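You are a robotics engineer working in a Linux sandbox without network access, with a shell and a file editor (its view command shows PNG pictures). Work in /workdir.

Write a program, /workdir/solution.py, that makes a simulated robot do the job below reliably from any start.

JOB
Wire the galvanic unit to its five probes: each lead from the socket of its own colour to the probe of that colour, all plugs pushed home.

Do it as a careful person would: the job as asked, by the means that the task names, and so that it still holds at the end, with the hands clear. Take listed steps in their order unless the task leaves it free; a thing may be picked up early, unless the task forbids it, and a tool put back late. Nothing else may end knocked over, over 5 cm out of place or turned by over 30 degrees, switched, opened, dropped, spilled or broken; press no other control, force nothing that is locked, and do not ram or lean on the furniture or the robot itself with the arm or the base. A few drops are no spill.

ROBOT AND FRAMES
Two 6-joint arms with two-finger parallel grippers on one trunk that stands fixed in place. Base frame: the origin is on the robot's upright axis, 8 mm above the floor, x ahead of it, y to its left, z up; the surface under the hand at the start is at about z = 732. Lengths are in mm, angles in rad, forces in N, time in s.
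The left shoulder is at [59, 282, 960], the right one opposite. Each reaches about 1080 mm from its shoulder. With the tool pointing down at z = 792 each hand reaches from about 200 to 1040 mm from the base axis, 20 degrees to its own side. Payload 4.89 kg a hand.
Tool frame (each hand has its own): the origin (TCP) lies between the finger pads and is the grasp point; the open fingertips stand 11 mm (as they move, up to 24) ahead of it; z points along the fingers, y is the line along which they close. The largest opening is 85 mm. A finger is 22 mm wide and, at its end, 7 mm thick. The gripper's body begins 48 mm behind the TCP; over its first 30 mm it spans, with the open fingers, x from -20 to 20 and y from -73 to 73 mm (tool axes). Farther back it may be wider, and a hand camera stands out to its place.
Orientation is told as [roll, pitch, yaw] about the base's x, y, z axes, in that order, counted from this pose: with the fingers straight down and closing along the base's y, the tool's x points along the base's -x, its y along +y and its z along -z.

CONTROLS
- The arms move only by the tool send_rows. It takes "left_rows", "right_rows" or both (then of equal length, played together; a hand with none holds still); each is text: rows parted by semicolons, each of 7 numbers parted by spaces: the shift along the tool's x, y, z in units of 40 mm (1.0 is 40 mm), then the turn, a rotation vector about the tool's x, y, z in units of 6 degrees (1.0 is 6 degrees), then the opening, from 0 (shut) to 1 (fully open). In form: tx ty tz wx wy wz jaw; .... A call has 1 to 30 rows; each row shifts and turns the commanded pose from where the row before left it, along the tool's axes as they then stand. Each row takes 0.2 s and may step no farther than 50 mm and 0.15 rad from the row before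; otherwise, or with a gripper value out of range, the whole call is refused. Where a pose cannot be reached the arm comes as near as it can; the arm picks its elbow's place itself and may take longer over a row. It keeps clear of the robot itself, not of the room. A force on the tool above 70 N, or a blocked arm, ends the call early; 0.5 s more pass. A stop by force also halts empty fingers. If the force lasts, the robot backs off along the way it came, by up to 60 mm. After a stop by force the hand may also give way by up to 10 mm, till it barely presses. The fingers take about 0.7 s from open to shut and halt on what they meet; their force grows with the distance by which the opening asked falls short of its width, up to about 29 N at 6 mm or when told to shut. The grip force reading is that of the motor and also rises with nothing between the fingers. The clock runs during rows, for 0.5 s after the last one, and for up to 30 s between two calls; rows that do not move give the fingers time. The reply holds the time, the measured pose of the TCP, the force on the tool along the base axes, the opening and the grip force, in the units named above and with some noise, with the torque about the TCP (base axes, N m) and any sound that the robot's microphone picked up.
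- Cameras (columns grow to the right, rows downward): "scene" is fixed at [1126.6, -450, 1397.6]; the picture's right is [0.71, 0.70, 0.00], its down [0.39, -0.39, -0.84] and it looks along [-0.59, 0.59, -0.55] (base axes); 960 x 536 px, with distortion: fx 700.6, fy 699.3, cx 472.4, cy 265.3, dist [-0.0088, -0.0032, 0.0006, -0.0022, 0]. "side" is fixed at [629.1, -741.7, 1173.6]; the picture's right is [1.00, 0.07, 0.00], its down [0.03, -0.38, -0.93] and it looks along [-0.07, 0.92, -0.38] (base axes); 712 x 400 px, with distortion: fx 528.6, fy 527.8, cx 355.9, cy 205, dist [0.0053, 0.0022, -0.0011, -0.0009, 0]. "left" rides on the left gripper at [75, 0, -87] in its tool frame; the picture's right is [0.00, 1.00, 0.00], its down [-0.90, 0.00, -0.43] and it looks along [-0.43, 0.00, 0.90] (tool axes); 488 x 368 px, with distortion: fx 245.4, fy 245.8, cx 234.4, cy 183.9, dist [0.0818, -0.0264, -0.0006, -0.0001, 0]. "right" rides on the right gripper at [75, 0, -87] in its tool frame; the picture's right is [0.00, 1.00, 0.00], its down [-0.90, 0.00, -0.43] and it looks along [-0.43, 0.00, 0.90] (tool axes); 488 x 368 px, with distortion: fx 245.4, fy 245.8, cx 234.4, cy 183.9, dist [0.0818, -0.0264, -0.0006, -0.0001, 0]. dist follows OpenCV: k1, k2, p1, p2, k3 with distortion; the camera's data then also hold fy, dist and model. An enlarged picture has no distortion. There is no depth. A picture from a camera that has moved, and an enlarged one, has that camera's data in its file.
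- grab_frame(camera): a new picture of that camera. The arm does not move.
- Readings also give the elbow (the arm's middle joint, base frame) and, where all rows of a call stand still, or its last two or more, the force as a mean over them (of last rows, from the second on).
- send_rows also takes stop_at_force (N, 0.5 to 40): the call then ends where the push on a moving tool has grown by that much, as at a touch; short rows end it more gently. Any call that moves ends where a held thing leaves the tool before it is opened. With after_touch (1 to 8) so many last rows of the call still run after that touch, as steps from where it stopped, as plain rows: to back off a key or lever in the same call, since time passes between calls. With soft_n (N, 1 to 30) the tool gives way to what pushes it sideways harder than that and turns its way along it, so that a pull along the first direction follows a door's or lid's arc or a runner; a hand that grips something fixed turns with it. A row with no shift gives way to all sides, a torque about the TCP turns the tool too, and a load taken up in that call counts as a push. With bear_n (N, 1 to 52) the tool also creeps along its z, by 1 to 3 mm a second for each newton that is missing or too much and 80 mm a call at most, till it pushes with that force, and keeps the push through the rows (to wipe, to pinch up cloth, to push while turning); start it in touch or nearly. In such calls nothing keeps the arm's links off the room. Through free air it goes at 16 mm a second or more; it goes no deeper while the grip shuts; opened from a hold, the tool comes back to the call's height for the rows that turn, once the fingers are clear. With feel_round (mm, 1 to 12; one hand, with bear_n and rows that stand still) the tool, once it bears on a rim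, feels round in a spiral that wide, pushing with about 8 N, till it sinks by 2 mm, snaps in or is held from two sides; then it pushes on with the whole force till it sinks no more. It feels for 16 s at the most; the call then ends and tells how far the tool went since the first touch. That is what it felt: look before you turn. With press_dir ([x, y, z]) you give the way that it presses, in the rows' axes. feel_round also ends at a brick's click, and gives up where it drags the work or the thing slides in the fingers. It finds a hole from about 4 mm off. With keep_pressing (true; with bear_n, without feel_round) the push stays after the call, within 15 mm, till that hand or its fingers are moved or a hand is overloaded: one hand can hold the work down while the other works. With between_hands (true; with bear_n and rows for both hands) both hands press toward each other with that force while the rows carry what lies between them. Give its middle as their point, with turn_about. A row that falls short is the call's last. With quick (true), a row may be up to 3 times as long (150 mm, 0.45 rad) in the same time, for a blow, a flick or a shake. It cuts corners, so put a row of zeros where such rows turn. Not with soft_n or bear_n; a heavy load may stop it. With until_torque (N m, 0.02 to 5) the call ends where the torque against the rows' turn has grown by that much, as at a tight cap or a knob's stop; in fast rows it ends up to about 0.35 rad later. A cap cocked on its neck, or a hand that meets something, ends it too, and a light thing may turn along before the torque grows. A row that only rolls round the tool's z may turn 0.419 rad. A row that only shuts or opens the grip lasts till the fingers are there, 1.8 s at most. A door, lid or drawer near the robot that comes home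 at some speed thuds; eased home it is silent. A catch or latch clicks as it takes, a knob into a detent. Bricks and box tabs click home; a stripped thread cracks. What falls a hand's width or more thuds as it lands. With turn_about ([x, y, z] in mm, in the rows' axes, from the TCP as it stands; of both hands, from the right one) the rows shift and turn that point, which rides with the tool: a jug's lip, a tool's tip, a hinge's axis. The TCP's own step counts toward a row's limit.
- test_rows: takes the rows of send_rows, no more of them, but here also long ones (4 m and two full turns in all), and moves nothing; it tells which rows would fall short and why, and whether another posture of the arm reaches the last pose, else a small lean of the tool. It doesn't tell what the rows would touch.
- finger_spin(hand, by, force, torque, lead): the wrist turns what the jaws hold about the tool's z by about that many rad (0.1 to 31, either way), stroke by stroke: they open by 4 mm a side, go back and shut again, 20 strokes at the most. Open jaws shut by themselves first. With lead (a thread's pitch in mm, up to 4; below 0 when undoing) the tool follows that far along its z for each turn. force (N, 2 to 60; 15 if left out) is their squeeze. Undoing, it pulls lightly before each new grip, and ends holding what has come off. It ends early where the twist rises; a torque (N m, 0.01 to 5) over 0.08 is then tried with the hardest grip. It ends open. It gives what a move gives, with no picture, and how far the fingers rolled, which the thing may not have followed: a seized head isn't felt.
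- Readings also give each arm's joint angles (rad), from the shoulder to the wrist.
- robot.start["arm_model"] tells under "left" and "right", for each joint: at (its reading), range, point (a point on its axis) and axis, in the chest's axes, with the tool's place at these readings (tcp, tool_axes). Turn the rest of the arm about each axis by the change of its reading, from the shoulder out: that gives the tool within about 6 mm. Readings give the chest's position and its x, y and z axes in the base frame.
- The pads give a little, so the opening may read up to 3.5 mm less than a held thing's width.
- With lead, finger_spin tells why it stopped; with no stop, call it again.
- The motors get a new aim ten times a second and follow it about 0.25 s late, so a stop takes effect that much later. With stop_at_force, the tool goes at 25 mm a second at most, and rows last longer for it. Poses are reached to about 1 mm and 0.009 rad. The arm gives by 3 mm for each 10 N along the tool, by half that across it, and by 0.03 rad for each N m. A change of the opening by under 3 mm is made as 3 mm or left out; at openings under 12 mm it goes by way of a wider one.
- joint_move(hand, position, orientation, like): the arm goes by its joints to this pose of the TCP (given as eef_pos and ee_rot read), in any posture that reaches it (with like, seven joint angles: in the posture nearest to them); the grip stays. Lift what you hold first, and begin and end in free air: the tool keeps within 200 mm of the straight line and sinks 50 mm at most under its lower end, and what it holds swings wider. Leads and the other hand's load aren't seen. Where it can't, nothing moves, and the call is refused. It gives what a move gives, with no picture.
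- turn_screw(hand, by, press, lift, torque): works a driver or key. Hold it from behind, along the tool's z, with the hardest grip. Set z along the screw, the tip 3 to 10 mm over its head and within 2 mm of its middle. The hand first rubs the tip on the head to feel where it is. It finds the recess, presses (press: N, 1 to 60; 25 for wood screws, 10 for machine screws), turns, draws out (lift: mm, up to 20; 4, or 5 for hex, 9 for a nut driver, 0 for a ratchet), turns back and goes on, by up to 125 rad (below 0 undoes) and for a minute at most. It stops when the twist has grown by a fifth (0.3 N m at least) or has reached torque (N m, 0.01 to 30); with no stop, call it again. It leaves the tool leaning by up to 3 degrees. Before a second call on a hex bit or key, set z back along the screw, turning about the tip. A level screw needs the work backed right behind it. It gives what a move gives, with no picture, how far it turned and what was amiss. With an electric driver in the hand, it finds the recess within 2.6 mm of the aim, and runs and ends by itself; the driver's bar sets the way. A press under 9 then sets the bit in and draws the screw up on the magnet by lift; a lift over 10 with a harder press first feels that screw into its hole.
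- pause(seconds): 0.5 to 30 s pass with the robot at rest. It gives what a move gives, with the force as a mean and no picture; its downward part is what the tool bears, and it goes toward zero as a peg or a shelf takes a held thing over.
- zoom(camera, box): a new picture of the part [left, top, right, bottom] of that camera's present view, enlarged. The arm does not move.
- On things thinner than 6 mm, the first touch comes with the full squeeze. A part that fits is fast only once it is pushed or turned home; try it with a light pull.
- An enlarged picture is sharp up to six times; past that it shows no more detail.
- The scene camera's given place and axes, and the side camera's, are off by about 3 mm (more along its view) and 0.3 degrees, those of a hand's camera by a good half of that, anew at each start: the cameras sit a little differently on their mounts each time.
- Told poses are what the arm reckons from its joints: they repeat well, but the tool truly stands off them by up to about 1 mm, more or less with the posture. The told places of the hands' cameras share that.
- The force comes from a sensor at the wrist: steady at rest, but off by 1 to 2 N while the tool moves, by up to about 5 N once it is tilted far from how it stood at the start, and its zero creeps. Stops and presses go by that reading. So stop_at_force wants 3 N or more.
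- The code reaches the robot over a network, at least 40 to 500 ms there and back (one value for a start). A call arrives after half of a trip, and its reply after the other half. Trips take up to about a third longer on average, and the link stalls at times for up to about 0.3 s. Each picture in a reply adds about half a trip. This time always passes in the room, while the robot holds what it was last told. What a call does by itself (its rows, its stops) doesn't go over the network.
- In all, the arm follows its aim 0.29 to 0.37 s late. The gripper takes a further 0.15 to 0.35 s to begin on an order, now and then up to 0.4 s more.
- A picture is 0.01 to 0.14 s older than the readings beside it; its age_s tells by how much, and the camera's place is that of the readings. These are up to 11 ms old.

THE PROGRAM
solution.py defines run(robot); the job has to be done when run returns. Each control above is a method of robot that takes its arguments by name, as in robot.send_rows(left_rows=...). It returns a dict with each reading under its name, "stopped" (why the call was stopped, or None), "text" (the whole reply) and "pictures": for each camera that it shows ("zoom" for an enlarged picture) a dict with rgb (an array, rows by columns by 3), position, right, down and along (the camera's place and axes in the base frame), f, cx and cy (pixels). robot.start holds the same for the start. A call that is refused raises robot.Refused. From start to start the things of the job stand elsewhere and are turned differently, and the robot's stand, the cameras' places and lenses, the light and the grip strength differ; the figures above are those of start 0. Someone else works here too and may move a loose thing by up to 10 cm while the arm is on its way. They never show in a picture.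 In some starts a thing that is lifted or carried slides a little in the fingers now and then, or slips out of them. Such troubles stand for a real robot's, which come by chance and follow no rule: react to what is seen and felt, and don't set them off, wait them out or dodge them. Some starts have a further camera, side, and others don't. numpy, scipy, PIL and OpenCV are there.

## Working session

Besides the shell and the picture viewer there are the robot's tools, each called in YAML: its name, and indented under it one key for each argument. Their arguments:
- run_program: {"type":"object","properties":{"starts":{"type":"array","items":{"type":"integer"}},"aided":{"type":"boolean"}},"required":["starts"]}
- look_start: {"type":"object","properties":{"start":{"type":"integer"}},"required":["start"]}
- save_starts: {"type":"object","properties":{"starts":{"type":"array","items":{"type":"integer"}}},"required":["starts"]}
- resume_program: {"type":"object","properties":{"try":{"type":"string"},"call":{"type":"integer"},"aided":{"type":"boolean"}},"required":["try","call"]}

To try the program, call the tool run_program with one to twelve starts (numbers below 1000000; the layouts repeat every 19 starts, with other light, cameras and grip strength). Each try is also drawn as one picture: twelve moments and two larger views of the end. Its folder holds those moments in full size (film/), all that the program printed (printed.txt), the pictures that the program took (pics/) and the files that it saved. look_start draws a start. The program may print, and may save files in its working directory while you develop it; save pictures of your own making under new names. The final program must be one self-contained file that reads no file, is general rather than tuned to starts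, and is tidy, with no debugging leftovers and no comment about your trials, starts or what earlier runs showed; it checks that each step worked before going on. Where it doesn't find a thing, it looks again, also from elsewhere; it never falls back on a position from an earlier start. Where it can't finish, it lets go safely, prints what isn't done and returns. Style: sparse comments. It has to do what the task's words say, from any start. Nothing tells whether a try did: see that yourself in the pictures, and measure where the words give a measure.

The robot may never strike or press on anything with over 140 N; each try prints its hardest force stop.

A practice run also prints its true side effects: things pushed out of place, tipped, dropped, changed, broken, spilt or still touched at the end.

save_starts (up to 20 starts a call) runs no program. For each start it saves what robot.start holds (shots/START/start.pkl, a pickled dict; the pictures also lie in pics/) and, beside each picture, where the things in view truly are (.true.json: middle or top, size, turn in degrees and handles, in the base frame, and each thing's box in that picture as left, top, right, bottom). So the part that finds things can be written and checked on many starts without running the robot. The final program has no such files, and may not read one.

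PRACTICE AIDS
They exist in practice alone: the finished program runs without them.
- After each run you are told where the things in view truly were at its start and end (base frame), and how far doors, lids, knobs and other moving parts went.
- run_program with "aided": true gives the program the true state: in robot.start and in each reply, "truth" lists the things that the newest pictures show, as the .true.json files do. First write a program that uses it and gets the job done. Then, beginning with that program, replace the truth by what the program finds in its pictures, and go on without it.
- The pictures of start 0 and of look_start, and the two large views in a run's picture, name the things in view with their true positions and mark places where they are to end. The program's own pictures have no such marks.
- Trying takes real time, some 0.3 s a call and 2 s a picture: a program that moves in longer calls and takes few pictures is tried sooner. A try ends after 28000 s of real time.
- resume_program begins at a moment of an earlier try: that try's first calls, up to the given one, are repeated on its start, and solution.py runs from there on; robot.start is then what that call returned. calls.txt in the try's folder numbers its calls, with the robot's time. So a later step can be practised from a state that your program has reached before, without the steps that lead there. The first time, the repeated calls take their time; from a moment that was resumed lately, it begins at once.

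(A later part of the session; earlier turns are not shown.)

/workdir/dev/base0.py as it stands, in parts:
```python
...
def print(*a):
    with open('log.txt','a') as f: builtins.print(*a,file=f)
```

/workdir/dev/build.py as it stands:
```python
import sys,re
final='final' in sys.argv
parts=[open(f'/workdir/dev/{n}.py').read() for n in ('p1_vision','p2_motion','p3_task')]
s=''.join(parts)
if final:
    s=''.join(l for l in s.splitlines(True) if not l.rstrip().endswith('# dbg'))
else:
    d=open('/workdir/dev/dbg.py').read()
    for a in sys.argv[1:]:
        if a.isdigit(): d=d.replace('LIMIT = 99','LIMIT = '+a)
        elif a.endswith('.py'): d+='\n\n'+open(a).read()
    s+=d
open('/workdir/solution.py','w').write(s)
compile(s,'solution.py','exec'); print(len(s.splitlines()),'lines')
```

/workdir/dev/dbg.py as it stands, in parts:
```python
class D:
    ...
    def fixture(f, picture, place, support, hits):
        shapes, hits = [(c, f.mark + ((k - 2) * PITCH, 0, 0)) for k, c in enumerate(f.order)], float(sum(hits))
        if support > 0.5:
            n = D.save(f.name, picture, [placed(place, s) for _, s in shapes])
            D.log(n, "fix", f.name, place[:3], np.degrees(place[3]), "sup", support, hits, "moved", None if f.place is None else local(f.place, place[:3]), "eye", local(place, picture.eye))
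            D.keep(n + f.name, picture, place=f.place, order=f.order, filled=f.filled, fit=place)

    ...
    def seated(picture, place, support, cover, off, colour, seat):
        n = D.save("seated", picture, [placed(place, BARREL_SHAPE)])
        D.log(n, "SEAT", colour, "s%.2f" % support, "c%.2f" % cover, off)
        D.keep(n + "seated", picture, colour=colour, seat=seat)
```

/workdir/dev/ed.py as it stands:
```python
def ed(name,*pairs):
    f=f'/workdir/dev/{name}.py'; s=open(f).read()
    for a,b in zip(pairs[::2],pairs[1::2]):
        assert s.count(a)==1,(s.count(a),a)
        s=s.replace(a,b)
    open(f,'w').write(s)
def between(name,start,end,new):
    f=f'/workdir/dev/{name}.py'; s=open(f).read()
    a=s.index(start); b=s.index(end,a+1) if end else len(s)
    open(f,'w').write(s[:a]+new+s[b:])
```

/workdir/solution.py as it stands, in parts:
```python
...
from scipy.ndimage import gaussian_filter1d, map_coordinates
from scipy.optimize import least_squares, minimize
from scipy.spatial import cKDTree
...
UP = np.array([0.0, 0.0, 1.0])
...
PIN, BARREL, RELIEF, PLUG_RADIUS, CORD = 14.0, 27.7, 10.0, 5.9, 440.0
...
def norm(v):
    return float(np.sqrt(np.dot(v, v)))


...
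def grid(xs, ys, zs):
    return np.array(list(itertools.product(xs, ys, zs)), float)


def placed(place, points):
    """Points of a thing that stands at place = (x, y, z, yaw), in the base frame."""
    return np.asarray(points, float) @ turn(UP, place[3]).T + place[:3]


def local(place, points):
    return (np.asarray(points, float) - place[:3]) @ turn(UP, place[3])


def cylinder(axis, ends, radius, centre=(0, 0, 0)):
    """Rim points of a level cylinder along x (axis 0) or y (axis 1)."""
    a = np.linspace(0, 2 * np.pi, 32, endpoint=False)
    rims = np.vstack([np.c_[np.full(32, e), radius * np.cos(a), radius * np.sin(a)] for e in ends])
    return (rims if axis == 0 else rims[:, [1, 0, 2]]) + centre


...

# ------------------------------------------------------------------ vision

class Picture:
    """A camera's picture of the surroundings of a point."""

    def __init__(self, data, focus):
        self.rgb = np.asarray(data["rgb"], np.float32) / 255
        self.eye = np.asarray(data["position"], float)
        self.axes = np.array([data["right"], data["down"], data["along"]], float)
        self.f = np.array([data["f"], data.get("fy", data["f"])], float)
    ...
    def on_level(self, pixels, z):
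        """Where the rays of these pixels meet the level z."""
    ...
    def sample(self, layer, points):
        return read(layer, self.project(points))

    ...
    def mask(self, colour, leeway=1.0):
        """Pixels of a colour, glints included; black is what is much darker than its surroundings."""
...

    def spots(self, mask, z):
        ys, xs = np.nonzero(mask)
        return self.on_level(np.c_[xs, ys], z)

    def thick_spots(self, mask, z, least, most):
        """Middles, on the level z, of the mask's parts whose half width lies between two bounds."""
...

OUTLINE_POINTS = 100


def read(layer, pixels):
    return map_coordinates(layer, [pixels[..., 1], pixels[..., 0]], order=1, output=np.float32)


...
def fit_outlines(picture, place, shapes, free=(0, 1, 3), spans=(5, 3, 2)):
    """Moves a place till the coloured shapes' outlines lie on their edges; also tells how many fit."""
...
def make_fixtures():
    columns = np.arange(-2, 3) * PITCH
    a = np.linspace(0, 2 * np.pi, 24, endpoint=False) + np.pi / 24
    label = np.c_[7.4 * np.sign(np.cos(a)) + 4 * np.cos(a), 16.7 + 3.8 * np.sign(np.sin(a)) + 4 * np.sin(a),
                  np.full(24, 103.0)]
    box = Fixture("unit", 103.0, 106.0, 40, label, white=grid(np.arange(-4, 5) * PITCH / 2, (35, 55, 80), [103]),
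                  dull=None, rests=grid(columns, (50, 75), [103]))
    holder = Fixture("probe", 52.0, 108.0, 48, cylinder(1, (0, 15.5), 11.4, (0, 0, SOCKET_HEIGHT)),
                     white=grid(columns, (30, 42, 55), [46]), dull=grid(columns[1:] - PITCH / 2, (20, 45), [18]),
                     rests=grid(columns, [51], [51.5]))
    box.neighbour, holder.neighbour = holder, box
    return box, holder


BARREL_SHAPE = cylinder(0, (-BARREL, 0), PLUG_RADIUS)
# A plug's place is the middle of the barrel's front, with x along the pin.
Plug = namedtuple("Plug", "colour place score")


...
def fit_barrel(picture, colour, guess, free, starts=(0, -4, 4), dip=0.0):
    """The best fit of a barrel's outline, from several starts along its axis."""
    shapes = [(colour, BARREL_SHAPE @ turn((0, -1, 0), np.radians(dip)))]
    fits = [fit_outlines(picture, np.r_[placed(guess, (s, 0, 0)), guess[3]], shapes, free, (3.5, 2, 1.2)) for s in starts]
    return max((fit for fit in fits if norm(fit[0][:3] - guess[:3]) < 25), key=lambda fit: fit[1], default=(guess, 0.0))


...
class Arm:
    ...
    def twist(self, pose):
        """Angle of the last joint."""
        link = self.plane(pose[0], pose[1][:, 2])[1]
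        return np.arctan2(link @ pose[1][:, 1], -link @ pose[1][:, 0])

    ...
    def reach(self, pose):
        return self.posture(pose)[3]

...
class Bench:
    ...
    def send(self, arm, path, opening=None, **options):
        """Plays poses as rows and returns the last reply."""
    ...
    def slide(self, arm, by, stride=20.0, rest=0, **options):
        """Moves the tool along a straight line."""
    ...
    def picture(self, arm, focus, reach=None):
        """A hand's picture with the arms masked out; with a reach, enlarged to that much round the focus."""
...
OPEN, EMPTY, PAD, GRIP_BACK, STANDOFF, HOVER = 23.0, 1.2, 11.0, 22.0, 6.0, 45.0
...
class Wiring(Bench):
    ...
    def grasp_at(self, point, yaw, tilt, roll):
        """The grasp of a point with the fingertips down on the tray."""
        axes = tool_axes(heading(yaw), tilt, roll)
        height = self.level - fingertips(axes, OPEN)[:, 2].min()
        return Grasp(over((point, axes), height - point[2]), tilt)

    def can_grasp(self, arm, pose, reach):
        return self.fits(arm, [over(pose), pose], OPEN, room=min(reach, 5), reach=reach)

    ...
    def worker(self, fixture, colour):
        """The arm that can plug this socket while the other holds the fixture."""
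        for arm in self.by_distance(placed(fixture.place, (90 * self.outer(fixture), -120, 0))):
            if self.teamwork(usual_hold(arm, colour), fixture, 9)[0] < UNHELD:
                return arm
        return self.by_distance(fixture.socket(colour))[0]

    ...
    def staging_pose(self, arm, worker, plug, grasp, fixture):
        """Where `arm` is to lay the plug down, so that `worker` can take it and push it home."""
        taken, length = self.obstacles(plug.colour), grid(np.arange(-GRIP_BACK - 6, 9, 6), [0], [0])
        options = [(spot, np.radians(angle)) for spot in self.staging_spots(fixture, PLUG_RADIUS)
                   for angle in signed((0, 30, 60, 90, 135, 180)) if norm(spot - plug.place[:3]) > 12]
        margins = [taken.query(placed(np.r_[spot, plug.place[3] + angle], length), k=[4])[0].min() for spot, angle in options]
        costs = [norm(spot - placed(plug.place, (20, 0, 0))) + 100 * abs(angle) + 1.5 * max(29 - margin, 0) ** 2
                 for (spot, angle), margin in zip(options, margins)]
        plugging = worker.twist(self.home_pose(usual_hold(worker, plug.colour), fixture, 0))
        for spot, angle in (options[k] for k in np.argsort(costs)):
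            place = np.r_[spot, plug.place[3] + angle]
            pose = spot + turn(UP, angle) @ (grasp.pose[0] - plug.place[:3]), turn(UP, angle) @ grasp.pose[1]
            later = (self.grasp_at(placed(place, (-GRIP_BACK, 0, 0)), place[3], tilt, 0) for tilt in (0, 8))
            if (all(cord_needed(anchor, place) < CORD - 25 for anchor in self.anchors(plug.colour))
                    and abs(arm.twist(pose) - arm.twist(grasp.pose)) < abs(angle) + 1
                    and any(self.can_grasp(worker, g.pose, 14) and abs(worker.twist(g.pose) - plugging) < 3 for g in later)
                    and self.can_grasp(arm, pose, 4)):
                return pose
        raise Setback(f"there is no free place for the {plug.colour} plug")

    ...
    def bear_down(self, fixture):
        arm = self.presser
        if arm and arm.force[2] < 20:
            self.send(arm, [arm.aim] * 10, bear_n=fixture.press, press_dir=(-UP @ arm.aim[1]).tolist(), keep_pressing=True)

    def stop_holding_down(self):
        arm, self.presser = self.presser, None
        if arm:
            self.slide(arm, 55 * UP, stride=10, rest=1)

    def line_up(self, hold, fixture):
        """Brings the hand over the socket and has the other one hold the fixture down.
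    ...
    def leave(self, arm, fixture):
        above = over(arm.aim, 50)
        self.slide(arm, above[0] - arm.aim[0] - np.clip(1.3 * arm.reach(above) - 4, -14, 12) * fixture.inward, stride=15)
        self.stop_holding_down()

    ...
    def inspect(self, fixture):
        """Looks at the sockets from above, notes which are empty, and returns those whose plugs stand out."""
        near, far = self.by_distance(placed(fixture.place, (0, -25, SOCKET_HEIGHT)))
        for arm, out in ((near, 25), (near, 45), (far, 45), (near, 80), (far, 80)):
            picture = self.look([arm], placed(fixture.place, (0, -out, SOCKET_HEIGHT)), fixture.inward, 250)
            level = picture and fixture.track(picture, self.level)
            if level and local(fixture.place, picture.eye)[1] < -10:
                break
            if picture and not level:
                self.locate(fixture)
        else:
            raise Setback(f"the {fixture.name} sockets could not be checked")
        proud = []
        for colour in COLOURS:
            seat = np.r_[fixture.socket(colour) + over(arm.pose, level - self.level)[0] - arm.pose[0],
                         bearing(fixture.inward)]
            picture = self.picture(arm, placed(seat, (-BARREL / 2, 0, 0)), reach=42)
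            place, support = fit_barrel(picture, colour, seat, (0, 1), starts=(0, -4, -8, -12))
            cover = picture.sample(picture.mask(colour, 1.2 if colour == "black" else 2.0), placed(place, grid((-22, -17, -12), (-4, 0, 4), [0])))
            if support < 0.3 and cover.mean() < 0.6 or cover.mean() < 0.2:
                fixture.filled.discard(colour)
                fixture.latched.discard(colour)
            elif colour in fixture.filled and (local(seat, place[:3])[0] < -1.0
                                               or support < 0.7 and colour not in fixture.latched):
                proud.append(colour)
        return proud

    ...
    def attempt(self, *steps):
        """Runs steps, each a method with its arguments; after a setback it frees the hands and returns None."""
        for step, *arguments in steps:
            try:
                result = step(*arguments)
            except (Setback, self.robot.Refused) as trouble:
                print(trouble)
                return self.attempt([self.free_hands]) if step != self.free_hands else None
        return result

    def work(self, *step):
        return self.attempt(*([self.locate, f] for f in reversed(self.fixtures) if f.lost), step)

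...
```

```bash
cd /workdir/dev; cat > /tmp/e.py <<'E'
from ed import *
ed('p1_vision',
'from scipy.optimize import least_squares, minimize','from scipy.optimize import least_squares',
'''    def spots(self, mask, z):
        ys, xs = np.nonzero(mask)
        return self.on_level(np.c_[xs, ys], z)

''','',
'''OUTLINE_POINTS = 100


def read''','def read',
'''# ------------------------------------------------------------------ vision

''','''# ------------------------------------------------------------------ vision

OUTLINE_POINTS = 100
BARREL_SHAPE = cylinder(0, (-BARREL, 0), PLUG_RADIUS)
# A plug's place is the middle of the barrel's front, with x along the pin.
Plug = namedtuple("Plug", "colour place score")


''',
'''    return box, holder


BARREL_SHAPE = cylinder(0, (-BARREL, 0), PLUG_RADIUS)
# A plug's place is the middle of the barrel's front, with x along the pin.
Plug = namedtuple("Plug", "colour place score")
''','''    return box, holder
''',
'''    fits = [fit_outlines(picture, np.r_[placed(guess, (s, 0, 0)), guess[3]], shapes, free, (3.5, 2, 1.2)) for s in starts]
''','''    places = [np.r_[placed(guess, (start, 0, 0)), guess[3]] for start in starts]
    fits = [fit_outlines(picture, place, shapes, free, (3.5, 2, 1.2)) for place in places]
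''')
ed('p3_task',
'''        margins = [taken.query(placed(np.r_[spot, plug.place[3] + angle], length), k=[4])[0].min() for spot, angle in options]
''','''        margins = [taken.query(placed(np.r_[spot, plug.place[3] + angle], length), k=[4])[0].min()
                   for spot, angle in options]
''',
'''            later = (self.grasp_at(placed(place, (-GRIP_BACK, 0, 0)), place[3], tilt, 0) for tilt in (0, 8))
''','''            later = (self.grasp_at(placed(place, (-GRIP_BACK, 0, 0)), place[3], tilt, 0).pose for tilt in (0, 8))
''',
'''any(self.can_grasp(worker, g.pose, 14) and abs(worker.twist(g.pose) - plugging) < 3 for g in later)''',
'''any(self.can_grasp(worker, p, 14) and abs(worker.twist(p) - plugging) < 3 for p in later)''',
'''            self.send(arm, [arm.aim] * 10, bear_n=fixture.press, press_dir=(-UP @ arm.aim[1]).tolist(), keep_pressing=True)
''','''            down = (-UP @ arm.aim[1]).tolist()
            self.send(arm, [arm.aim] * 10, bear_n=fixture.press, press_dir=down, keep_pressing=True)
''',
'''        if arm:
            self.slide(arm, 55 * UP, stride=10, rest=1)
''','''        if arm and self.slide(arm, 55 * UP, stride=10, rest=1)["stopped"]:
            self.slide(arm, 30 * UP, stride=5, stop_at_force=10)
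''',
'''        self.slide(arm, above[0] - arm.aim[0] - np.clip(1.3 * arm.reach(above) - 4, -14, 12) * fixture.inward, stride=15)
''','''        back = np.clip(1.3 * arm.reach(above) - 4, -14, 12)
        self.slide(arm, above[0] - arm.aim[0] - back * fixture.inward, stride=15)
''',
'''            cover = picture.sample(picture.mask(colour, 1.2 if colour == "black" else 2.0), placed(place, grid((-22, -17, -12), (-4, 0, 4), [0])))
            D.seated(picture, place, support, cover.mean(), local(seat, place[:3]), colour, seat)  # dbg
            if support < 0.3 and cover.mean() < 0.6 or cover.mean() < 0.2:
''','''            mask = picture.mask(colour, 1.2 if colour == "black" else 2.0)
            cover = picture.sample(mask, placed(place, grid((-22, -17, -12), (-4, 0, 4), [0]))).mean()
            D.seated(picture, place, support, cover, local(seat, place[:3]), colour, seat)  # dbg
            if support < 0.3 and cover < 0.6 or cover < 0.2:
''')
E
PYTHONPATH=. python3 /tmp/e.py; cd ..; python3 dev/build.py final; python3 dev/lint.py; grep -n -E "\bD\.|dbg|open\(" solution.py; grep -n "#" solution.py; sed -n '/    def wire/,$p' solution.py
```

```text
1498 lines
unused globals {'run'}
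unused members set()
unknown self. set()
long []
20:# Hue, its tolerance, least saturation, and the RGB mix that brings the colour out.
33:# ---------------------------------------------------------------- geometry
103:# ------------------------------------------------------------------ vision
107:# A plug's place is the middle of the barrel's front, with x along the pin.
446:# ------------------------------------------------------------------ motion
768:# --------------------------------------------------------------------- job
775:# Where a hand has a plug: the barrel's front in the tool frame, and the tilt of the fingers to it.
824:    # Finding things
936:    # Planning
1068:    # Picking up and laying down
1203:    # Plugging in
    def wire(self):
        """Returns the sockets whose plugs are not home."""
        sockets = self.work(self.sequence) or self.work(self.sequence)
        if not sockets:
            return list(itertools.product(COLOURS, self.fixtures))
        proud = []
        for _ in range(ROUNDS):
            for colour, fixture in proud:
                self.work(self.reseat, colour, fixture)
            for colour, fixture in sockets:
                self.forget_plug()
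                for _ in range(GOES):
                    if colour not in fixture.filled:
                        self.work(self.connect, colour, fixture)
            proud = [(colour, f) for f in self.fixtures for colour in self.work(self.inspect, f) or ()]
            undone = proud + [(colour, fixture) for colour, fixture in sockets if colour not in fixture.filled]
            if not undone:
                break
        return undone

    def withdraw(self, arm):
        if arm.pose[0][2] < self.level + 300:
            any(self.travel(arm, pose) for pose in itertools.islice(self.rest_poses(arm), 4))


def run(robot):
    job = Wiring(robot)
    undone = job.wire()
    for arm in job.arms * 2:
        job.attempt([job.withdraw, arm])
    print("Not done: " + ", ".join(f"{c} plug at the {f.name}" for c, f in undone) if undone else "All plugs are home.")
```

```bash
cd /workdir/dev; cat > /tmp/e.py <<'E'
from ed import *
ed('p3_task',
'''            proud = [(colour, f) for f in self.fixtures for colour in self.work(self.inspect, f) or ()]
''','''            proud = [(colour, fixture) for fixture in self.fixtures for colour in self.doubtful(fixture)]
''',
'''    def wire(self):
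''','''    def doubtful(self, fixture):
        """The plugs that stand out or, if the sockets can't be seen, those that were not heard to snap."""
        proud = self.work(self.inspect, fixture)
        return sorted(fixture.filled - fixture.latched) if proud is None else proud

    def wire(self):
''',
'except (Setback, self.robot.Refused) as trouble:','except (Setback, self.robot.Refused, ValueError, LookupError, cv2.error) as trouble:')
E
PYTHONPATH=. python3 /tmp/e.py; cd ..; python3 dev/build.py final; python3 dev/lint.py; cp solution.py dev/final_v1.py; ls runs/022_start127 | grep -v "^d0\|^d1"
```

```text
1503 lines
unused globals {'run'}
unused members set()
unknown self. set()
long []
calls.txt
film
film.png
log.txt
pics
printed.txt
solution.py
```

run_program:
  starts: [138,139,140,141,142,143,144,145,146,147,148,149]

```text
start 138: the program ran to its end; ended at 701 s after 434 calls; force stops 1, the hardest at 70 N; side effects: none; picture: runs/024_start138/film.png
truly, at the start (base frame, mm): yellow lead middle [821.0, -21.0, 754.0]; yellow plug middle [658.0, -202.0, 758.0], turned -43.0 degrees; yellow plug middle [985.0, 160.0, 758.0], turned 138.0 degrees; black lead middle [743.0, -58.0, 754.0]; black plug middle [581.0, -240.0, 758.0], turned 161.0 degrees; black plug middle [908.0, 122.0, 758.0], turned -49.0 degrees; red lead middle [772.0, 23.0, 754.0]; red plug middle [610.0, -159.0, 758.0], turned 138.0 degrees; red plug middle [938.0, 203.0, 758.0], turned -43.0 degrees; blue lead middle [694.0, -14.0, 754.0]; blue plug middle [531.0, -195.0, 758.0], turned -43.0 degrees; blue plug middle [858.0, 167.0, 758.0], turned 138.0 degrees; green lead middle [723.0, 68.0, 754.0]; green plug middle [561.0, -114.0, 758.0],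 turned 161.0 degrees; green plug middle [888.0, 248.0, 758.0], turned -49.0 degrees; galvanic unit middle [512.0, 3.0, 803.0], turned 48.0 degrees
truly, at the end (base frame, mm): yellow lead middle [712.0, 25.0, 782.0]; yellow plug middle [530.0, -74.0, 792.0], turned -132.0 degrees; yellow plug middle [792.0, 216.0, 792.0], turned 47.0 degrees; black lead middle [779.0, 21.0, 770.0]; black plug middle [622.0, 28.0, 791.0], turned 49.0 degrees; black plug middle [762.0, 182.0, 792.0], turned 47.0 degrees; red lead middle [680.0, -40.0, 768.0]; red plug middle [499.0, -109.0, 791.0], turned -140.0 degrees; red plug middle [731.0, 148.0, 791.0], turned 47.0 degrees; blue lead middle [767.0, 59.0, 767.0]; blue plug middle [591.0, -6.0, 791.0], turned 50.0 degrees; blue plug middle [823.0, 250.0, 791.0], turned 46.0 degrees; green lead middle [733.0, -3.0, 768.0]; green plug middle [561.0, -40.0, 791.0], turned -133.0 degrees; green plug middle [700.0, 114.0, 791.0], turned 47.0 degrees; probe holder middle [713.0, 227.0, 779.0], turned 48.0 degrees
All plugs are home.

start 139: the program ran to its end; ended at 914 s after 432 calls; force stops 0; side effects: none; picture: runs/024_start139/film.png
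truly, at the start (base frame, mm): yellow lead middle [774.0, -49.0, 752.0]; yellow plug middle [595.0, -215.0, 756.0], turned -48.0 degrees; yellow plug middle [954.0, 116.0, 756.0], turned 133.0 degrees; black lead middle [693.0, -79.0, 752.0]; black plug middle [515.0, -246.0, 756.0], turned 156.0 degrees; black plug middle [873.0, 85.0, 756.0], turned -54.0 degrees; red lead middle [729.0, -1.0, 752.0]; red plug middle [552.0, -168.0, 756.0], turned 133.0 degrees; red plug middle [910.0, 163.0, 756.0], turned -48.0 degrees; blue lead middle [648.0, -31.0, 752.0]; blue plug middle [469.0, -197.0, 756.0], turned -48.0 degrees; blue plug middle [828.0, 134.0, 756.0], turned 133.0 degrees; green lead middle [684.0, 48.0, 752.0]; green plug middle [506.0, -119.0, 756.0], turned 156.0 degrees; green plug middle [865.0, 212.0, 756.0], turned -54.0 degrees; probe holder middle [688.0, 207.0, 777.0], turned 43.0 degrees
truly, at the end (base frame, mm): yellow lead middle [669.0, 7.0, 780.0]; yellow plug middle [479.0, -76.0, 790.0], turned -138.0 degrees; yellow plug middle [767.0, 190.0, 790.0], turned 42.0 degrees; black lead middle [736.0, -3.0, 769.0]; black plug middle [580.0, 18.0, 790.0], turned 44.0 degrees; black plug middle [733.0, 159.0, 790.0], turned 42.0 degrees; red lead middle [632.0, -56.0, 766.0]; red plug middle [445.0, -107.0, 790.0], turned 48.0 degrees; red plug middle [699.0, 128.0, 790.0], turned 42.0 degrees; blue lead middle [727.0, 36.0, 766.0]; blue plug middle [546.0, -14.0, 790.0], turned 45.0 degrees; blue plug middle [800.0, 221.0, 790.0], turned 40.0 degrees; green lead middle [687.0, -24.0, 767.0]; green plug middle [513.0, -45.0, 790.0], turned -138.0 degrees; green plug middle [665.0, 97.0, 790.0], turned 42.0 degrees; probe holder middle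 [688.0, 208.0, 777.0], turned 43.0 degrees
All plugs are home.

start 140: the program ran to its end; ended at 895 s after 446 calls; force stops 0; side effects: none; picture: runs/024_start140/film.png
truly, at the start (base frame, mm): yellow lead middle [866.0, 38.0, 759.0]; yellow plug middle [718.0, -156.0, 762.0], turned -38.0 degrees; yellow plug middle [1015.0, 231.0, 762.0], turned 143.0 degrees; black lead middle [791.0, -5.0, 759.0]; black plug middle [643.0, -199.0, 762.0], turned 166.0 degrees; black plug middle [941.0, 187.0, 762.0], turned -44.0 degrees; red lead middle [814.0, 78.0, 759.0]; red plug middle [667.0, -116.0, 762.0], turned 143.0 degrees; red plug middle [964.0, 270.0, 762.0], turned -38.0 degrees; blue lead middle [739.0, 35.0, 759.0]; blue plug middle [590.0, -159.0, 762.0], turned -38.0 degrees; blue plug middle [888.0, 228.0, 762.0], turned 143.0 degrees; green lead middle [761.0, 119.0, 759.0]; green plug middle [614.0, -76.0, 762.0], turned 166.0 degrees; green plug middle [911.0, 311.0, 762.0], turned -44.0 degrees; galvanic unit middle [556.0, 37.0, 808.0], turned 52.0 degrees
truly, at the end (base frame, mm): yellow lead middle [753.0, 75.0, 788.0]; yellow plug middle [580.0, -38.0, 796.0], turned 56.0 degrees; yellow plug middle [818.0, 273.0, 796.0], turned 51.0 degrees; black lead middle [820.0, 77.0, 773.0]; black plug middle [663.0, 71.0, 796.0], turned 53.0 degrees; black plug middle [790.0, 236.0, 796.0], turned 51.0 degrees; red lead middle [728.0, 8.0, 773.0]; red plug middle [551.0, -75.0, 796.0], turned 54.0 degrees; red plug middle [762.0, 200.0, 796.0], turned 52.0 degrees; blue lead middle [806.0, 114.0, 773.0]; blue plug middle [636.0, 35.0, 796.0], turned 53.0 degrees; blue plug middle [846.0, 309.0, 796.0],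 turned 51.0 degrees; green lead middle [777.0, 48.0, 774.0]; green plug middle [607.0, -2.0, 796.0], turned 60.0 degrees; green plug middle [734.0, 163.0, 796.0], turned 52.0 degrees; galvanic unit middle [556.0, 38.0, 808.0], turned 52.0 degrees
All plugs are home.

start 141: the program ran to its end; ended at 896 s after 474 calls; force stops 0; side effects: none; picture: runs/024_start141/film.png
truly, at the start (base frame, mm): yellow lead middle [879.0, 4.0, 755.0]; yellow plug middle [701.0, -163.0, 759.0], turned -48.0 degrees; yellow plug middle [1058.0, 169.0, 759.0], turned 134.0 degrees; black lead middle [798.0, -27.0, 755.0]; black plug middle [621.0, -194.0, 759.0], turned 156.0 degrees; black plug middle [978.0, 138.0, 759.0], turned -54.0 degrees; red lead middle [834.0, 52.0, 755.0]; red plug middle [657.0, -116.0, 759.0], turned 134.0 degrees; red plug middle [1015.0, 216.0, 759.0], turned -48.0 degrees; blue lead middle [753.0, 22.0, 755.0]; blue plug middle [575.0, -145.0, 759.0], turned -48.0 degrees; blue plug middle [932.0, 187.0, 759.0], turned 134.0 degrees; green lead middle [789.0, 100.0, 755.0]; green plug middle [612.0, -67.0, 759.0], turned 156.0 degrees; green plug middle [969.0, 265.0, 759.0], turned -54.0 degrees; galvanic unit middle [573.0, 54.0, 805.0], turned 43.0 degrees
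truly, at the end (base frame, mm): yellow lead middle [774.0, 59.0, 785.0]; yellow plug middle [584.0, -24.0, 793.0], turned -138.0 degrees; yellow plug middle [871.0, 243.0, 793.0], turned 38.0 degrees; black lead middle [847.0, 57.0, 768.0]; black plug middle [685.0, 69.0, 793.0], turned 44.0 degrees; black plug middle [838.0, 211.0, 793.0], turned 42.0 degrees; red lead middle [737.0, -4.0, 769.0]; red plug middle [551.0, -56.0, 793.0], turned 48.0 degrees; red plug middle [804.0, 180.0, 793.0], turned 42.0 degrees; blue lead middle [832.0, 89.0, 769.0]; blue plug middle [652.0, 38.0, 793.0], turned 47.0 degrees; blue plug middle [905.0, 274.0, 793.0], turned -56.0 degrees; green lead middle [793.0, 29.0, 771.0]; green plug middle [618.0, 7.0, 793.0], turned -139.0 degrees; green plug middle [770.0, 149.0, 793.0], turned 42.0 degrees; galvanic unit middle [574.0, 54.0, 805.0], turned 43.0 degrees
All plugs are home.

start 142: the program ran to its end; ended at 839 s after 488 calls; force stops 0; side effects: none; picture: runs/024_start142/film.png
truly, at the start (base frame, mm): yellow lead middle [860.0, -30.0, 755.0]; yellow plug middle [677.0, -192.0, 759.0], turned -49.0 degrees; yellow plug middle [1043.0, 131.0, 759.0], turned 132.0 degrees; black lead middle [778.0, -58.0, 755.0]; black plug middle [596.0, -220.0, 759.0], turned 154.0 degrees; black plug middle [962.0, 102.0, 759.0], turned -55.0 degrees; red lead middle [816.0, 20.0, 755.0]; red plug middle [635.0, -143.0, 759.0], turned 132.0 degrees; red plug middle [1001.0, 179.0, 759.0], turned -49.0 degrees; blue lead middle [734.0, -8.0, 755.0]; blue plug middle [552.0, -170.0, 759.0], turned -49.0 degrees; blue plug middle [918.0, 153.0, 759.0], turned 132.0 degrees; green lead middle [772.0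, 69.0, 755.0]; green plug middle [590.0, -93.0, 759.0], turned 154.0 degrees; green plug middle [956.0, 229.0, 759.0], turned -55.0 degrees; galvanic unit middle [555.0, 28.0, 804.0], turned 41.0 degrees
truly, at the end (base frame, mm): yellow lead middle [758.0, 30.0, 783.0]; yellow plug middle [564.0, -50.0, 793.0], turned -150.0 degrees; yellow plug middle [858.0, 210.0, 793.0], turned 33.0 degrees; black lead middle [821.0, 62.0, 780.0]; black plug middle [667.0, 42.0, 793.0], turned 42.0 degrees; black plug middle [823.0, 179.0, 793.0], turned 41.0 degrees; red lead middle [718.0, -33.0, 769.0]; red plug middle [529.0, -80.0, 793.0], turned 44.0 degrees; red plug middle [789.0, 149.0, 793.0], turned 41.0 degrees; blue lead middle [814.0, 57.0, 768.0]; blue plug middle [633.0, 11.0, 793.0], turned 43.0 degrees; blue plug middle [892.0, 240.0, 793.0], turned 36.0 degrees; green lead middle [774.0, -2.0, 770.0]; green plug middle [598.0, -19.0, 793.0], turned -143.0 degrees; green plug middle [754.0, 119.0, 793.0], turned 41.0 degrees; galvanic unit middle [556.0, 29.0, 804.0], turned 41.0 degrees
All plugs are home.

start 143: the program ran to its end; ended at 773 s after 445 calls; force stops 0; side effects: none; picture: runs/024_start143/film.png
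truly, at the start (base frame, mm): yellow lead middle [790.0, 75.0, 755.0]; yellow plug middle [623.0, -102.0, 759.0], turned -44.0 degrees; yellow plug middle [959.0, 251.0, 759.0], turned 137.0 degrees; black lead middle [711.0, 40.0, 755.0]; black plug middle [544.0, -138.0, 759.0], turned 159.0 degrees; black plug middle [881.0, 216.0, 759.0], turned -50.0 degrees; red lead middle [743.0, 121.0, 755.0]; red plug middle [576.0, -58.0, 759.0], turned 137.0 degrees; red plug middle [913.0, 296.0, 759.0], turned -44.0 degrees; blue lead middle [664.0, 86.0, 755.0]; blue plug middle [496.0, -91.0, 759.0], turned -44.0 degrees; blue plug middle [832.0, 262.0, 759.0], turned 137.0 degrees; green lead middle [695.0, 166.0, 755.0]; green plug middle [528.0, -11.0, 759.0], turned 159.0 degrees; green plug middle [865.0, 342.0, 759.0], turned -50.0 degrees; galvanic unit middle [482.0, 107.0, 804.0], turned 46.0 degrees
truly, at the end (base frame, mm): yellow lead middle [683.0, 124.0, 783.0]; yellow plug middle [498.0, 30.0, 793.0], turned -137.0 degrees; yellow plug middle [768.0, 314.0, 793.0], turned 46.0 degrees; black lead middle [749.0, 119.0, 771.0]; black plug middle [593.0, 130.0, 793.0], turned 47.0 degrees; black plug middle [736.0, 280.0, 793.0], turned 45.0 degrees; red lead middle [649.0, 60.0, 769.0]; red plug middle [466.0, -4.0, 793.0], turned 50.0 degrees; red plug middle [704.0, 247.0, 793.0], turned 46.0 degrees; blue lead middle [738.0, 157.0, 768.0]; blue plug middle [561.0, 96.0, 793.0], turned 48.0 degrees; blue plug middle [800.0, 347.0, 793.0], turned 44.0 degrees; green lead middle [703.0, 95.0, 769.0]; green plug middle [529.0, 63.0, 793.0], turned -135.0 degrees; green plug middle [673.0, 214.0, 793.0], turned 46.0 degrees; galvanic unit middle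 [482.0, 107.0, 804.0], turned 46.0 degrees
All plugs are home.

start 144: the program ran to its end; ended at 740 s after 427 calls; force stops 0; side effects: none; picture: runs/024_start144/film.png
truly, at the start (base frame, mm): yellow lead middle [791.0, -37.0, 763.0]; yellow plug middle [611.0, -201.0, 767.0], turned -49.0 degrees; yellow plug middle [973.0, 125.0, 767.0], turned 133.0 degrees; black lead middle [710.0, -67.0, 763.0]; black plug middle [530.0, -231.0, 767.0], turned 155.0 degrees; black plug middle [892.0, 96.0, 767.0], turned -55.0 degrees; red lead middle [747.0, 11.0, 763.0]; red plug middle [568.0, -154.0, 767.0], turned 133.0 degrees; red plug middle [930.0, 173.0, 767.0], turned -49.0 degrees; blue lead middle [666.0, -18.0, 763.0]; blue plug middle [485.0, -182.0, 767.0], turned -49.0 degrees; blue plug middle [847.0, 145.0, 767.0], turned 133.0 degrees; green lead middle [703.0, 60.0, 763.0]; green plug middle [523.0, -104.0, 767.0], turned 155.0 degrees; green plug middle [885.0, 223.0, 767.0], turned -55.0 degrees; probe holder middle [708.0, 219.0, 788.0], turned 42.0 degrees
truly, at the end (base frame, mm): yellow lead middle [687.0, 19.0, 793.0]; yellow plug middle [496.0, -61.0, 801.0], turned -141.0 degrees; yellow plug middle [787.0, 201.0, 801.0], turned 41.0 degrees; black lead middle [753.0, 9.0, 777.0]; black plug middle [598.0, 31.0, 801.0], turned 43.0 degrees; black plug middle [753.0, 171.0, 801.0], turned 39.0 degrees; red lead middle [650.0, -43.0, 777.0]; red plug middle [462.0, -92.0, 801.0], turned 45.0 degrees; red plug middle [718.0, 140.0, 801.0], turned 41.0 degrees; blue lead middle [746.0, 48.0, 777.0]; blue plug middle [564.0, 0.0, 801.0], turned 44.0 degrees; blue plug middle [821.0, 232.0, 801.0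], turned 38.0 degrees; green lead middle [705.0, -12.0, 779.0]; green plug middle [530.0, -31.0, 801.0], turned -140.0 degrees; green plug middle [684.0, 109.0, 801.0], turned 41.0 degrees; galvanic unit middle [487.0, 17.0, 812.0], turned 42.0 degrees
All plugs are home.

start 145: the program ran to its end; ended at 955 s after 616 calls; force stops 0; side effects: none; picture: runs/024_start145/film.png
truly, at the start (base frame, mm): yellow lead middle [807.0, 162.0, 746.0]; yellow plug middle [994.0, 6.0, 750.0], turned 49.0 degrees; yellow plug middle [621.0, 319.0, 750.0], turned -129.0 degrees; black lead middle [847.0, 85.0, 746.0]; black plug middle [1035.0, -70.0, 750.0], turned -107.0 degrees; black plug middle [661.0, 243.0, 750.0], turned 43.0 degrees; red lead middle [765.0, 112.0, 746.0]; red plug middle [953.0, -44.0, 750.0], turned -129.0 degrees; red plug middle [580.0, 270.0, 750.0], turned 49.0 degrees; blue lead middle [805.0, 35.0, 747.0]; blue plug middle [992.0, -122.0, 750.0], turned 49.0 degrees; blue plug middle [618.0, 192.0, 750.0], turned -129.0 degrees; green lead middle [722.0, 61.0, 746.0]; green plug middle [910.0, -95.0, 750.0], turned -107.0 degrees; green plug middle [537.0, 219.0, 750.0], turned 43.0 degrees; galvanic unit middle [795.0, -148.0, 796.0], turned 140.0 degrees
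truly, at the end (base frame, mm): yellow lead middle [761.0, 40.0, 779.0]; yellow plug middle [870.0, -135.0, 784.0], turned -42.0 degrees; yellow plug middle [573.0, 124.0, 784.0], turned -41.0 degrees; black lead middle [768.0, 116.0, 762.0]; black plug middle [768.0, -42.0, 784.0], turned 138.0 degrees; black plug middle [608.0, 94.0, 784.0], turned 130.0 degrees; red lead middle [820.0, 6.0, 761.0]; red plug middle [904.0, -166.0, 784.0], turned -42.0 degrees; red plug middle [643.0, 65.0, 784.0], turned 138.0 degrees; blue lead middle [720.0, 96.0, 766.0]; blue plug middle [802.0, -73.0, 784.0], turned -44.0 degrees; blue plug middle [537.0, 153.0, 784.0], turned 4.0 degrees; green lead middle [827.0, 54.0, 758.0]; green plug middle [836.0, -104.0, 784.0], turned 139.0 degrees; green plug middle [678.0, 35.0, 784.0], turned 139.0 degrees; probe holder middle [565.0, 44.0, 771.0], turned 140.0 degrees
the blue plug does not lie free on the tray
the yellow plug does not lie free on the tray
All plugs are home.

start 146: the program ran to its end; ended at 803 s after 459 calls; force stops 0; side effects: none; picture: runs/024_start146/film.png
truly, at the start (base frame, mm): yellow lead middle [823.0, -8.0, 759.0]; yellow plug middle [670.0, -198.0, 763.0], turned -40.0 degrees; yellow plug middle [977.0, 181.0, 763.0], turned 142.0 degrees; black lead middle [747.0, -49.0, 759.0]; black plug middle [595.0, -240.0, 763.0], turned 164.0 degrees; black plug middle [902.0, 139.0, 763.0], turned -46.0 degrees; red lead middle [772.0, 33.0, 759.0]; red plug middle [621.0, -158.0, 763.0], turned 142.0 degrees; red plug middle [927.0, 222.0, 763.0], turned -40.0 degrees; blue lead middle [696.0, -8.0, 760.0]; blue plug middle [543.0, -198.0, 763.0], turned -40.0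 degrees; blue plug middle [850.0, 181.0, 763.0], turned 142.0 degrees; green lead middle [721.0, 75.0, 759.0]; green plug middle [569.0, -116.0, 763.0], turned 164.0 degrees; green plug middle [876.0, 264.0, 763.0], turned -46.0 degrees; galvanic unit middle [513.0, -2.0, 809.0], turned 51.0 degrees
truly, at the end (base frame, mm): yellow lead middle [711.0, 32.0, 789.0]; yellow plug middle [535.0, -77.0, 797.0], turned -130.0 degrees; yellow plug middle [781.0, 227.0, 797.0], turned 50.0 degrees; black lead middle [779.0, 33.0, 773.0]; black plug middle [622.0, 29.0, 797.0], turned 52.0 degrees; black plug middle [753.0, 192.0, 797.0], turned 49.0 degrees; red lead middle [684.0, -35.0, 774.0]; red plug middle [506.0, -113.0, 797.0], turned 56.0 degrees; red plug middle [724.0, 156.0, 797.0], turned 50.0 degrees; blue lead middle [764.0, 69.0, 773.0]; blue plug middle [593.0, -6.0, 797.0], turned 53.0 degrees; blue plug middle [810.0, 263.0, 797.0], turned 48.0 degrees; green lead middle [734.0, 4.0, 775.0]; green plug middle [564.0, -42.0, 797.0], turned -131.0 degrees; green plug middle [695.0, 120.0, 797.0], turned 51.0 degrees; probe holder middle [701.0, 233.0, 784.0], turned 51.0 degrees
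All plugs are home.

start 147: the program ran to its end; ended at 808 s after 433 calls; force stops 0; side effects: none; picture: runs/024_start147/film.png
truly, at the start (base frame, mm): yellow lead middle [682.0, 492.0, 753.0]; yellow plug middle [669.0, 248.0, 757.0], turned -4.0 degrees; yellow plug middle [697.0, 735.0, 757.0], turned 177.0 degrees; black lead middle [645.0, 414.0, 753.0]; black plug middle [632.0, 170.0, 757.0], turned -160.0 degrees; black plug middle [661.0, 657.0, 757.0], turned -10.0 degrees; red lead middle [617.0, 496.0, 753.0]; red plug middle [605.0, 252.0, 757.0], turned 177.0 degrees; red plug middle [633.0, 739.0, 757.0], turned -4.0 degrees; blue lead middle [579.0, 418.0, 753.0]; blue plug middle [565.0, 174.0, 757.0], turned -4.0 degrees; blue plug middle [594.0, 661.0, 757.0], turned 177.0 degrees; green lead middle [551.0, 499.0, 753.0]; green plug middle [538.0, 256.0, 757.0], turned -160.0 degrees; green plug middle [566.0, 743.0, 757.0], turned -10.0 degrees; galvanic unit middle [427.0, 316.0, 803.0], turned 87.0 degrees
truly, at the end (base frame, mm): yellow lead middle [568.0, 460.0, 783.0]; yellow plug middle [488.0, 268.0, 791.0], turned 92.0 degrees; yellow plug middle [511.0, 660.0, 791.0], turned 88.0 degrees; black lead middle [622.0, 500.0, 767.0]; black plug middle [496.0, 406.0, 791.0], turned 92.0 degrees; black plug middle [509.0, 614.0, 791.0], turned -90.0 degrees; red lead middle [584.0, 389.0, 767.0]; red plug middle [486.0, 222.0, 791.0], turned -94.0 degrees; red plug middle [506.0, 568.0, 791.0], turned 84.0 degrees; blue lead middle [589.0, 522.0, 767.0]; blue plug middle [494.0, 360.0, 791.0], turned 93.0 degrees; blue plug middle [514.0, 706.0, 791.0], turned -89.0 degrees; green lead middle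 [603.0, 451.0, 768.0]; green plug middle [491.0, 314.0, 791.0], turned 92.0 degrees; green plug middle [504.0, 522.0, 791.0], turned 87.0 degrees; galvanic unit middle [427.0, 318.0, 803.0], turned 87.0 degrees
All plugs are home.

start 148: the program ran to its end; ended at 908 s after 459 calls; force stops 0; side effects: none; picture: runs/024_start148/film.png
truly, at the start (base frame, mm): yellow lead middle [825.0, -70.0, 758.0]; yellow plug middle [632.0, -218.0, 762.0], turned -53.0 degrees; yellow plug middle [1020.0, 77.0, 762.0], turned 128.0 degrees; black lead middle [742.0, -93.0, 758.0]; black plug middle [549.0, -241.0, 762.0], turned 150.0 degrees; black plug middle [937.0, 54.0, 762.0], turned -60.0 degrees; red lead middle [786.0, -18.0, 758.0]; red plug middle [593.0, -167.0, 762.0], turned 128.0 degrees; red plug middle [981.0, 128.0, 762.0], turned -53.0 degrees; blue lead middle [702.0, -40.0, 759.0]; blue plug middle [508.0, -188.0, 762.0], turned -53.0 degrees; blue plug middle [897.0, 107.0, 762.0], turned 128.0 degrees; green lead middle [746.0, 35.0, 758.0]; green plug middle [552.0, -114.0, 762.0], turned 150.0 degrees; green plug middle [941.0, 181.0, 762.0], turned -60.0 degrees; galvanic unit middle [526.0, 10.0, 808.0], turned 37.0 degrees
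truly, at the end (base frame, mm): yellow lead middle [727.0, -5.0, 786.0]; yellow plug middle [529.0, -69.0, 796.0], turned -145.0 degrees; yellow plug middle [841.0, 168.0, 796.0], turned 36.0 degrees; black lead middle [791.0, -21.0, 775.0]; black plug middle [639.0, 15.0, 796.0], turned 39.0 degrees; black plug middle [805.0, 141.0, 796.0], turned 35.0 degrees; red lead middle [684.0, -63.0, 772.0]; red plug middle [492.0, -97.0, 796.0], turned 41.0 degrees; red plug middle [768.0, 113.0, 796.0], turned 36.0 degrees; blue lead middle [787.0, 19.0, 772.0]; blue plug middle [602.0, -13.0, 796.0], turned 40.0 degrees; blue plug middle [878.0, 196.0, 796.0], turned 32.0 degrees; green lead middle [742.0, -36.0, 773.0]; green plug middle [566.0, -41.0, 796.0], turned -144.0 degrees; green plug middle [731.0, 85.0, 796.0], turned 37.0 degrees; galvanic unit middle [527.0, 10.0, 808.0], turned 37.0 degrees
All plugs are home.

start 149: the program ran to its end; ended at 867 s after 460 calls; force stops 0; side effects: none; picture: runs/024_start149/film.png
truly, at the start (base frame, mm): yellow lead middle [892.0, -29.0, 748.0]; yellow plug middle [740.0, -220.0, 752.0], turned -39.0 degrees; yellow plug middle [1045.0, 161.0, 752.0], turned 142.0 degrees; black lead middle [817.0, -71.0, 748.0]; black plug middle [665.0, -262.0, 752.0], turned 164.0 degrees; black plug middle [970.0, 119.0, 752.0], turned -45.0 degrees; red lead middle [841.0, 12.0, 748.0]; red plug middle [690.0, -180.0, 752.0], turned 142.0 degrees; red plug middle [995.0, 201.0, 752.0], turned -39.0 degrees; blue lead middle [765.0, -29.0, 748.0]; blue plug middle [613.0, -220.0, 752.0], turned -39.0 degrees; blue plug middle [918.0, 161.0, 752.0], turned 142.0 degrees; green lead middle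 [789.0, 54.0, 748.0]; green plug middle [638.0, -138.0, 752.0], turned 164.0 degrees; green plug middle [943.0, 243.0, 752.0], turned -45.0 degrees; galvanic unit middle [582.0, -24.0, 797.0], turned 51.0 degrees
truly, at the end (base frame, mm): yellow lead middle [781.0, 10.0, 775.0]; yellow plug middle [604.0, -100.0, 786.0], turned -130.0 degrees; yellow plug middle [849.0, 206.0, 786.0], turned 48.0 degrees; black lead middle [846.0, 10.0, 764.0]; black plug middle [691.0, 8.0, 786.0], turned 52.0 degrees; black plug middle [821.0, 171.0, 786.0], turned 50.0 degrees; red lead middle [753.0, -57.0, 762.0]; red plug middle [576.0, -136.0, 786.0], turned 56.0 degrees; red plug middle [792.0, 135.0, 786.0], turned 50.0 degrees; blue lead middle [833.0, 48.0, 761.0]; blue plug middle [662.0, -28.0, 786.0], turned 56.0 degrees; blue plug middle [878.0, 242.0, 786.0], turned 42.0 degrees; green lead middle [803.0, -16.0, 763.0]; green plug middle [633.0, -64.0, 786.0], turned -130.0 degrees; green plug middle [763.0, 99.0, 786.0], turned 51.0 degrees; galvanic unit middle [583.0, -23.0, 797.0], turned 51.0 degrees
All plugs are home.
```

```bash
cd /workdir; cmp solution.py dev/final_v1.py && echo same; cat > /tmp/seat.py <<'E'
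import numpy as np
# start: (unit plugs red,yellow,green,blue,black), (probe plugs green,red,black,yellow,blue), body kind, middle
R={
138:([(499,-109),(530,-74),(561,-40),(591,-6),(622,28)],[(700,114),(731,148),(762,182),(792,216),(823,250)],'P',(713,227)),
139:([(445,-107),(479,-76),(513,-45),(546,-14),(580,18)],[(665,97),(699,128),(733,159),(767,190),(800,221)],'P',(688,208)),
140:([(551,-75),(580,-38),(607,-2),(636,35),(663,71)],[(734,163),(762,200),(790,236),(818,273),(846,309)],'U',(556,38)),
141:([(551,-56),(584,-24),(618,7),(652,38),(685,69)],[(770,149),(804,180),(838,211),(871,243),(905,274)],'U',(574,54)),
142:([(529,-80),(564,-50),(598,-19),(633,11),(667,42)],[(754,119),(789,149),(823,179),(858,210),(892,240)],'U',(556,29)),
143:([(466,-4),(498,30),(529,63),(561,96),(593,130)],[(673,214),(704,247),(736,280),(768,314),(800,347)],'U',(482,107)),
144:([(462,-92),(496,-61),(530,-31),(564,0),(598,31)],[(684,109),(718,140),(753,171),(787,201),(821,232)],'U',(487,17)),
145:([(904,-166),(870,-135),(836,-104),(802,-73),(768,-42)],[(678,35),(643,65),(608,94),(573,124),(537,153)],'P',(565,44)),
146:([(506,-113),(535,-77),(564,-42),(593,-6),(622,29)],[(695,120),(724,156),(753,192),(781,227),(810,263)],'P',(701,233)),
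147:([(486,222),(488,268),(491,314),(494,360),(496,406)],[(504,522),(506,568),(509,614),(511,660),(514,706)],'U',(427,318)),
148:([(492,-97),(529,-69),(566,-41),(602,-13),(639,15)],[(731,85),(768,113),(805,141),(841,168),(878,196)],'U',(527,10)),
149:([(576,-136),(604,-100),(633,-64),(662,-28),(691,8)],[(763,99),(792,135),(821,171),(849,206),(878,242)],'U',(583,-23)),
}
np.set_printoptions(precision=1,suppress=True)
for s,(u,p,k,m) in R.items():
    u,p=np.array(u,float),np.array(p,float)
    d=(u[-1]-u[0])+(p[-1]-p[0]); d/=np.linalg.norm(d); n=np.array([d[1],-d[0]])
    print(s,k,'out from body',((u if k=='U' else p)-m)@n,'other row',((p if k=='U' else u)-m)@n)
E
python3 /tmp/seat.py; awk '{printf "%s:%s:%s ", $1,$2,substr($4,1,4)} NR%14==0 {print ""}' runs/024_start138/calls.txt | head -12
```

```text
same
138 P out from body [66.  66.3 66.5 66.1 66.3] other row [65.9 65.5 65.8 65.3 65.6]
139 P out from body [66.  66.3 66.5 66.8 66.4] other row [66.8 67.1 67.3 66.9 66.5]
140 U out from body [64.8 65.3 64.8 65.3 64.8] other row [65.1 64.8 65.1 64.8 65.1]
141 U out from body [64.9 63.9 64.4 64.8 64.6] other row [63.8 64.3 64.7 63.7 64.2]
142 U out from body [64.  64.6 63.8 64.4 63.6] other row [63.3 63.9 63.9 63.7 63.7]
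143 U out from body [64.9 64.7 64.4 64.8 64.6] other row [64.6 64.3 64.8 64.5 65. ]
144 U out from body [64.2 64.  64.4 64.2 63.9] other row [63.5 63.3 63.7 64.1 63.9]
145 P out from body [67.6 67.1 65.9 65.5 63.7] other row [64.9 65.9 66.8 67.8 68.8]
146 P out from body [66.5 66.4 66.2 65.9 65.8] other row [66.4 66.2 66.7 66.6 67.1]
147 U out from body [64.1 63.6 64.1 64.6 64.1] other row [65.8 65.3 65.8 65.3 65.8]
148 U out from body [64.1 64.2 64.2 63.6 63.7] other row [63.5 63.6 63.6 63.9 63.9]
149 U out from body [65.2 64.5 64.7 64.8 64.9] other row [64.2 64.3 64.4 64.4 64.5]
1:0.1:grab 2:0.6:grab 3:0.8:test 4:5.5:send 5:5.6:grab 6:5.8:test 7:8.2:send 8:8.3:grab 9:8.7:grab 10:9.0:grab 11:9.2:test 12:14.9:send 13:14.9:grab 14:15.3:test 
15:19.0:send 16:19.1:grab 17:19.7:test 18:23.4:send 19:23.5:grab 20:24.9:test 21:25.9:send 22:26.0:grab 23:26.4:test 24:28.1:send 25:28.2:zoom 26:29.4:send 27:34.0:send 28:34.8:send 
29:36.3:send 30:39.8:send 31:40.6:test 32:44.3:send 33:44.4:grab 34:44.9:test 35:51.5:send 36:52.4:send 37:53.3:send 38:55.7:send 39:58.4:send 40:58.5:grab 41:58.8:zoom 42:60.9:send 
43:62.6:send 44:65.0:send 45:66.6:send 46:68.3:send 47:70.0:send 48:71.7:send 49:73.4:send 50:75.0:send 51:76.7:send 52:78.4:send 53:79.9:send 54:82.0:send 55:83.7:send 56:85.0:send 
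57:86.6:send 58:88.3:send 59:90.0:send 60:91.6:send 61:93.3:send 62:95.0:send 63:96.9:send 64:98.3:send 65:99.6:send 66:101.1:send 67:102.0:send 68:104.1:send 69:104.9:test 70:109.0:send 
71:109.0:test 72:114.5:send 73:114.6:grab 74:115.0:test 75:116.9:send 76:117.0:zoom 77:118.1:send 78:122.4:send 79:123.3:send 80:124.6:send 81:128.1:send 82:128.9:test 83:132.5:send 84:132.6:grab 
85:133.0:test 86:137.8:send 87:139.6:send 88:141.9:send 89:144.6:send 90:144.7:grab 91:145.0:zoom 92:148.0:send 93:149.7:send 94:151.9:send 95:153.6:send 96:155.3:send 97:157.0:send 98:158.6:send 
99:160.3:send 100:162.0:send 101:163.7:send 102:165.3:send 103:167.0:send 104:168.5:send 105:169.8:send 106:171.2:send 107:173.3:send 108:173.6:test 109:178.1:send 110:178.2:grab 111:178.7:test 112:183.0:send 
113:183.1:test 114:184.8:send 115:184.8:zoom 116:186.0:send 117:189.2:send 118:190.1:send 119:191.6:send 120:195.0:send 121:195.3:test 122:199.0:send 123:199.1:grab 124:199.4:test 125:204.3:send 126:205.2:send 
127:207.8:send 128:210.5:send 129:210.6:grab 130:211.0:zoom 131:214.0:send 132:215.7:send 133:217.9:send 134:219.6:send 135:221.3:send 136:222.9:send 137:224.6:send 138:226.3:send 139:228.0:send 140:229.7:send 
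141:231.3:send 142:233.0:send 143:234.1:send 144:235.6:send 145:237.6:send 146:238.5:test 147:241.8:send 148:241.8:grab 149:242.4:test 150:244.0:send 151:244.1:zoom 152:245.3:send 153:248.6:send 154:249.4:send 
155:250.7:send 156:254.2:send 157:255.1:test 158:258.4:send 159:258.4:grab 160:259.0:test 161:264.9:send 162:265.8:send 163:268.3:send 164:271.0:send 165:271.1:grab 166:271.4:zoom 167:273.6:send 168:275.3:send 
```

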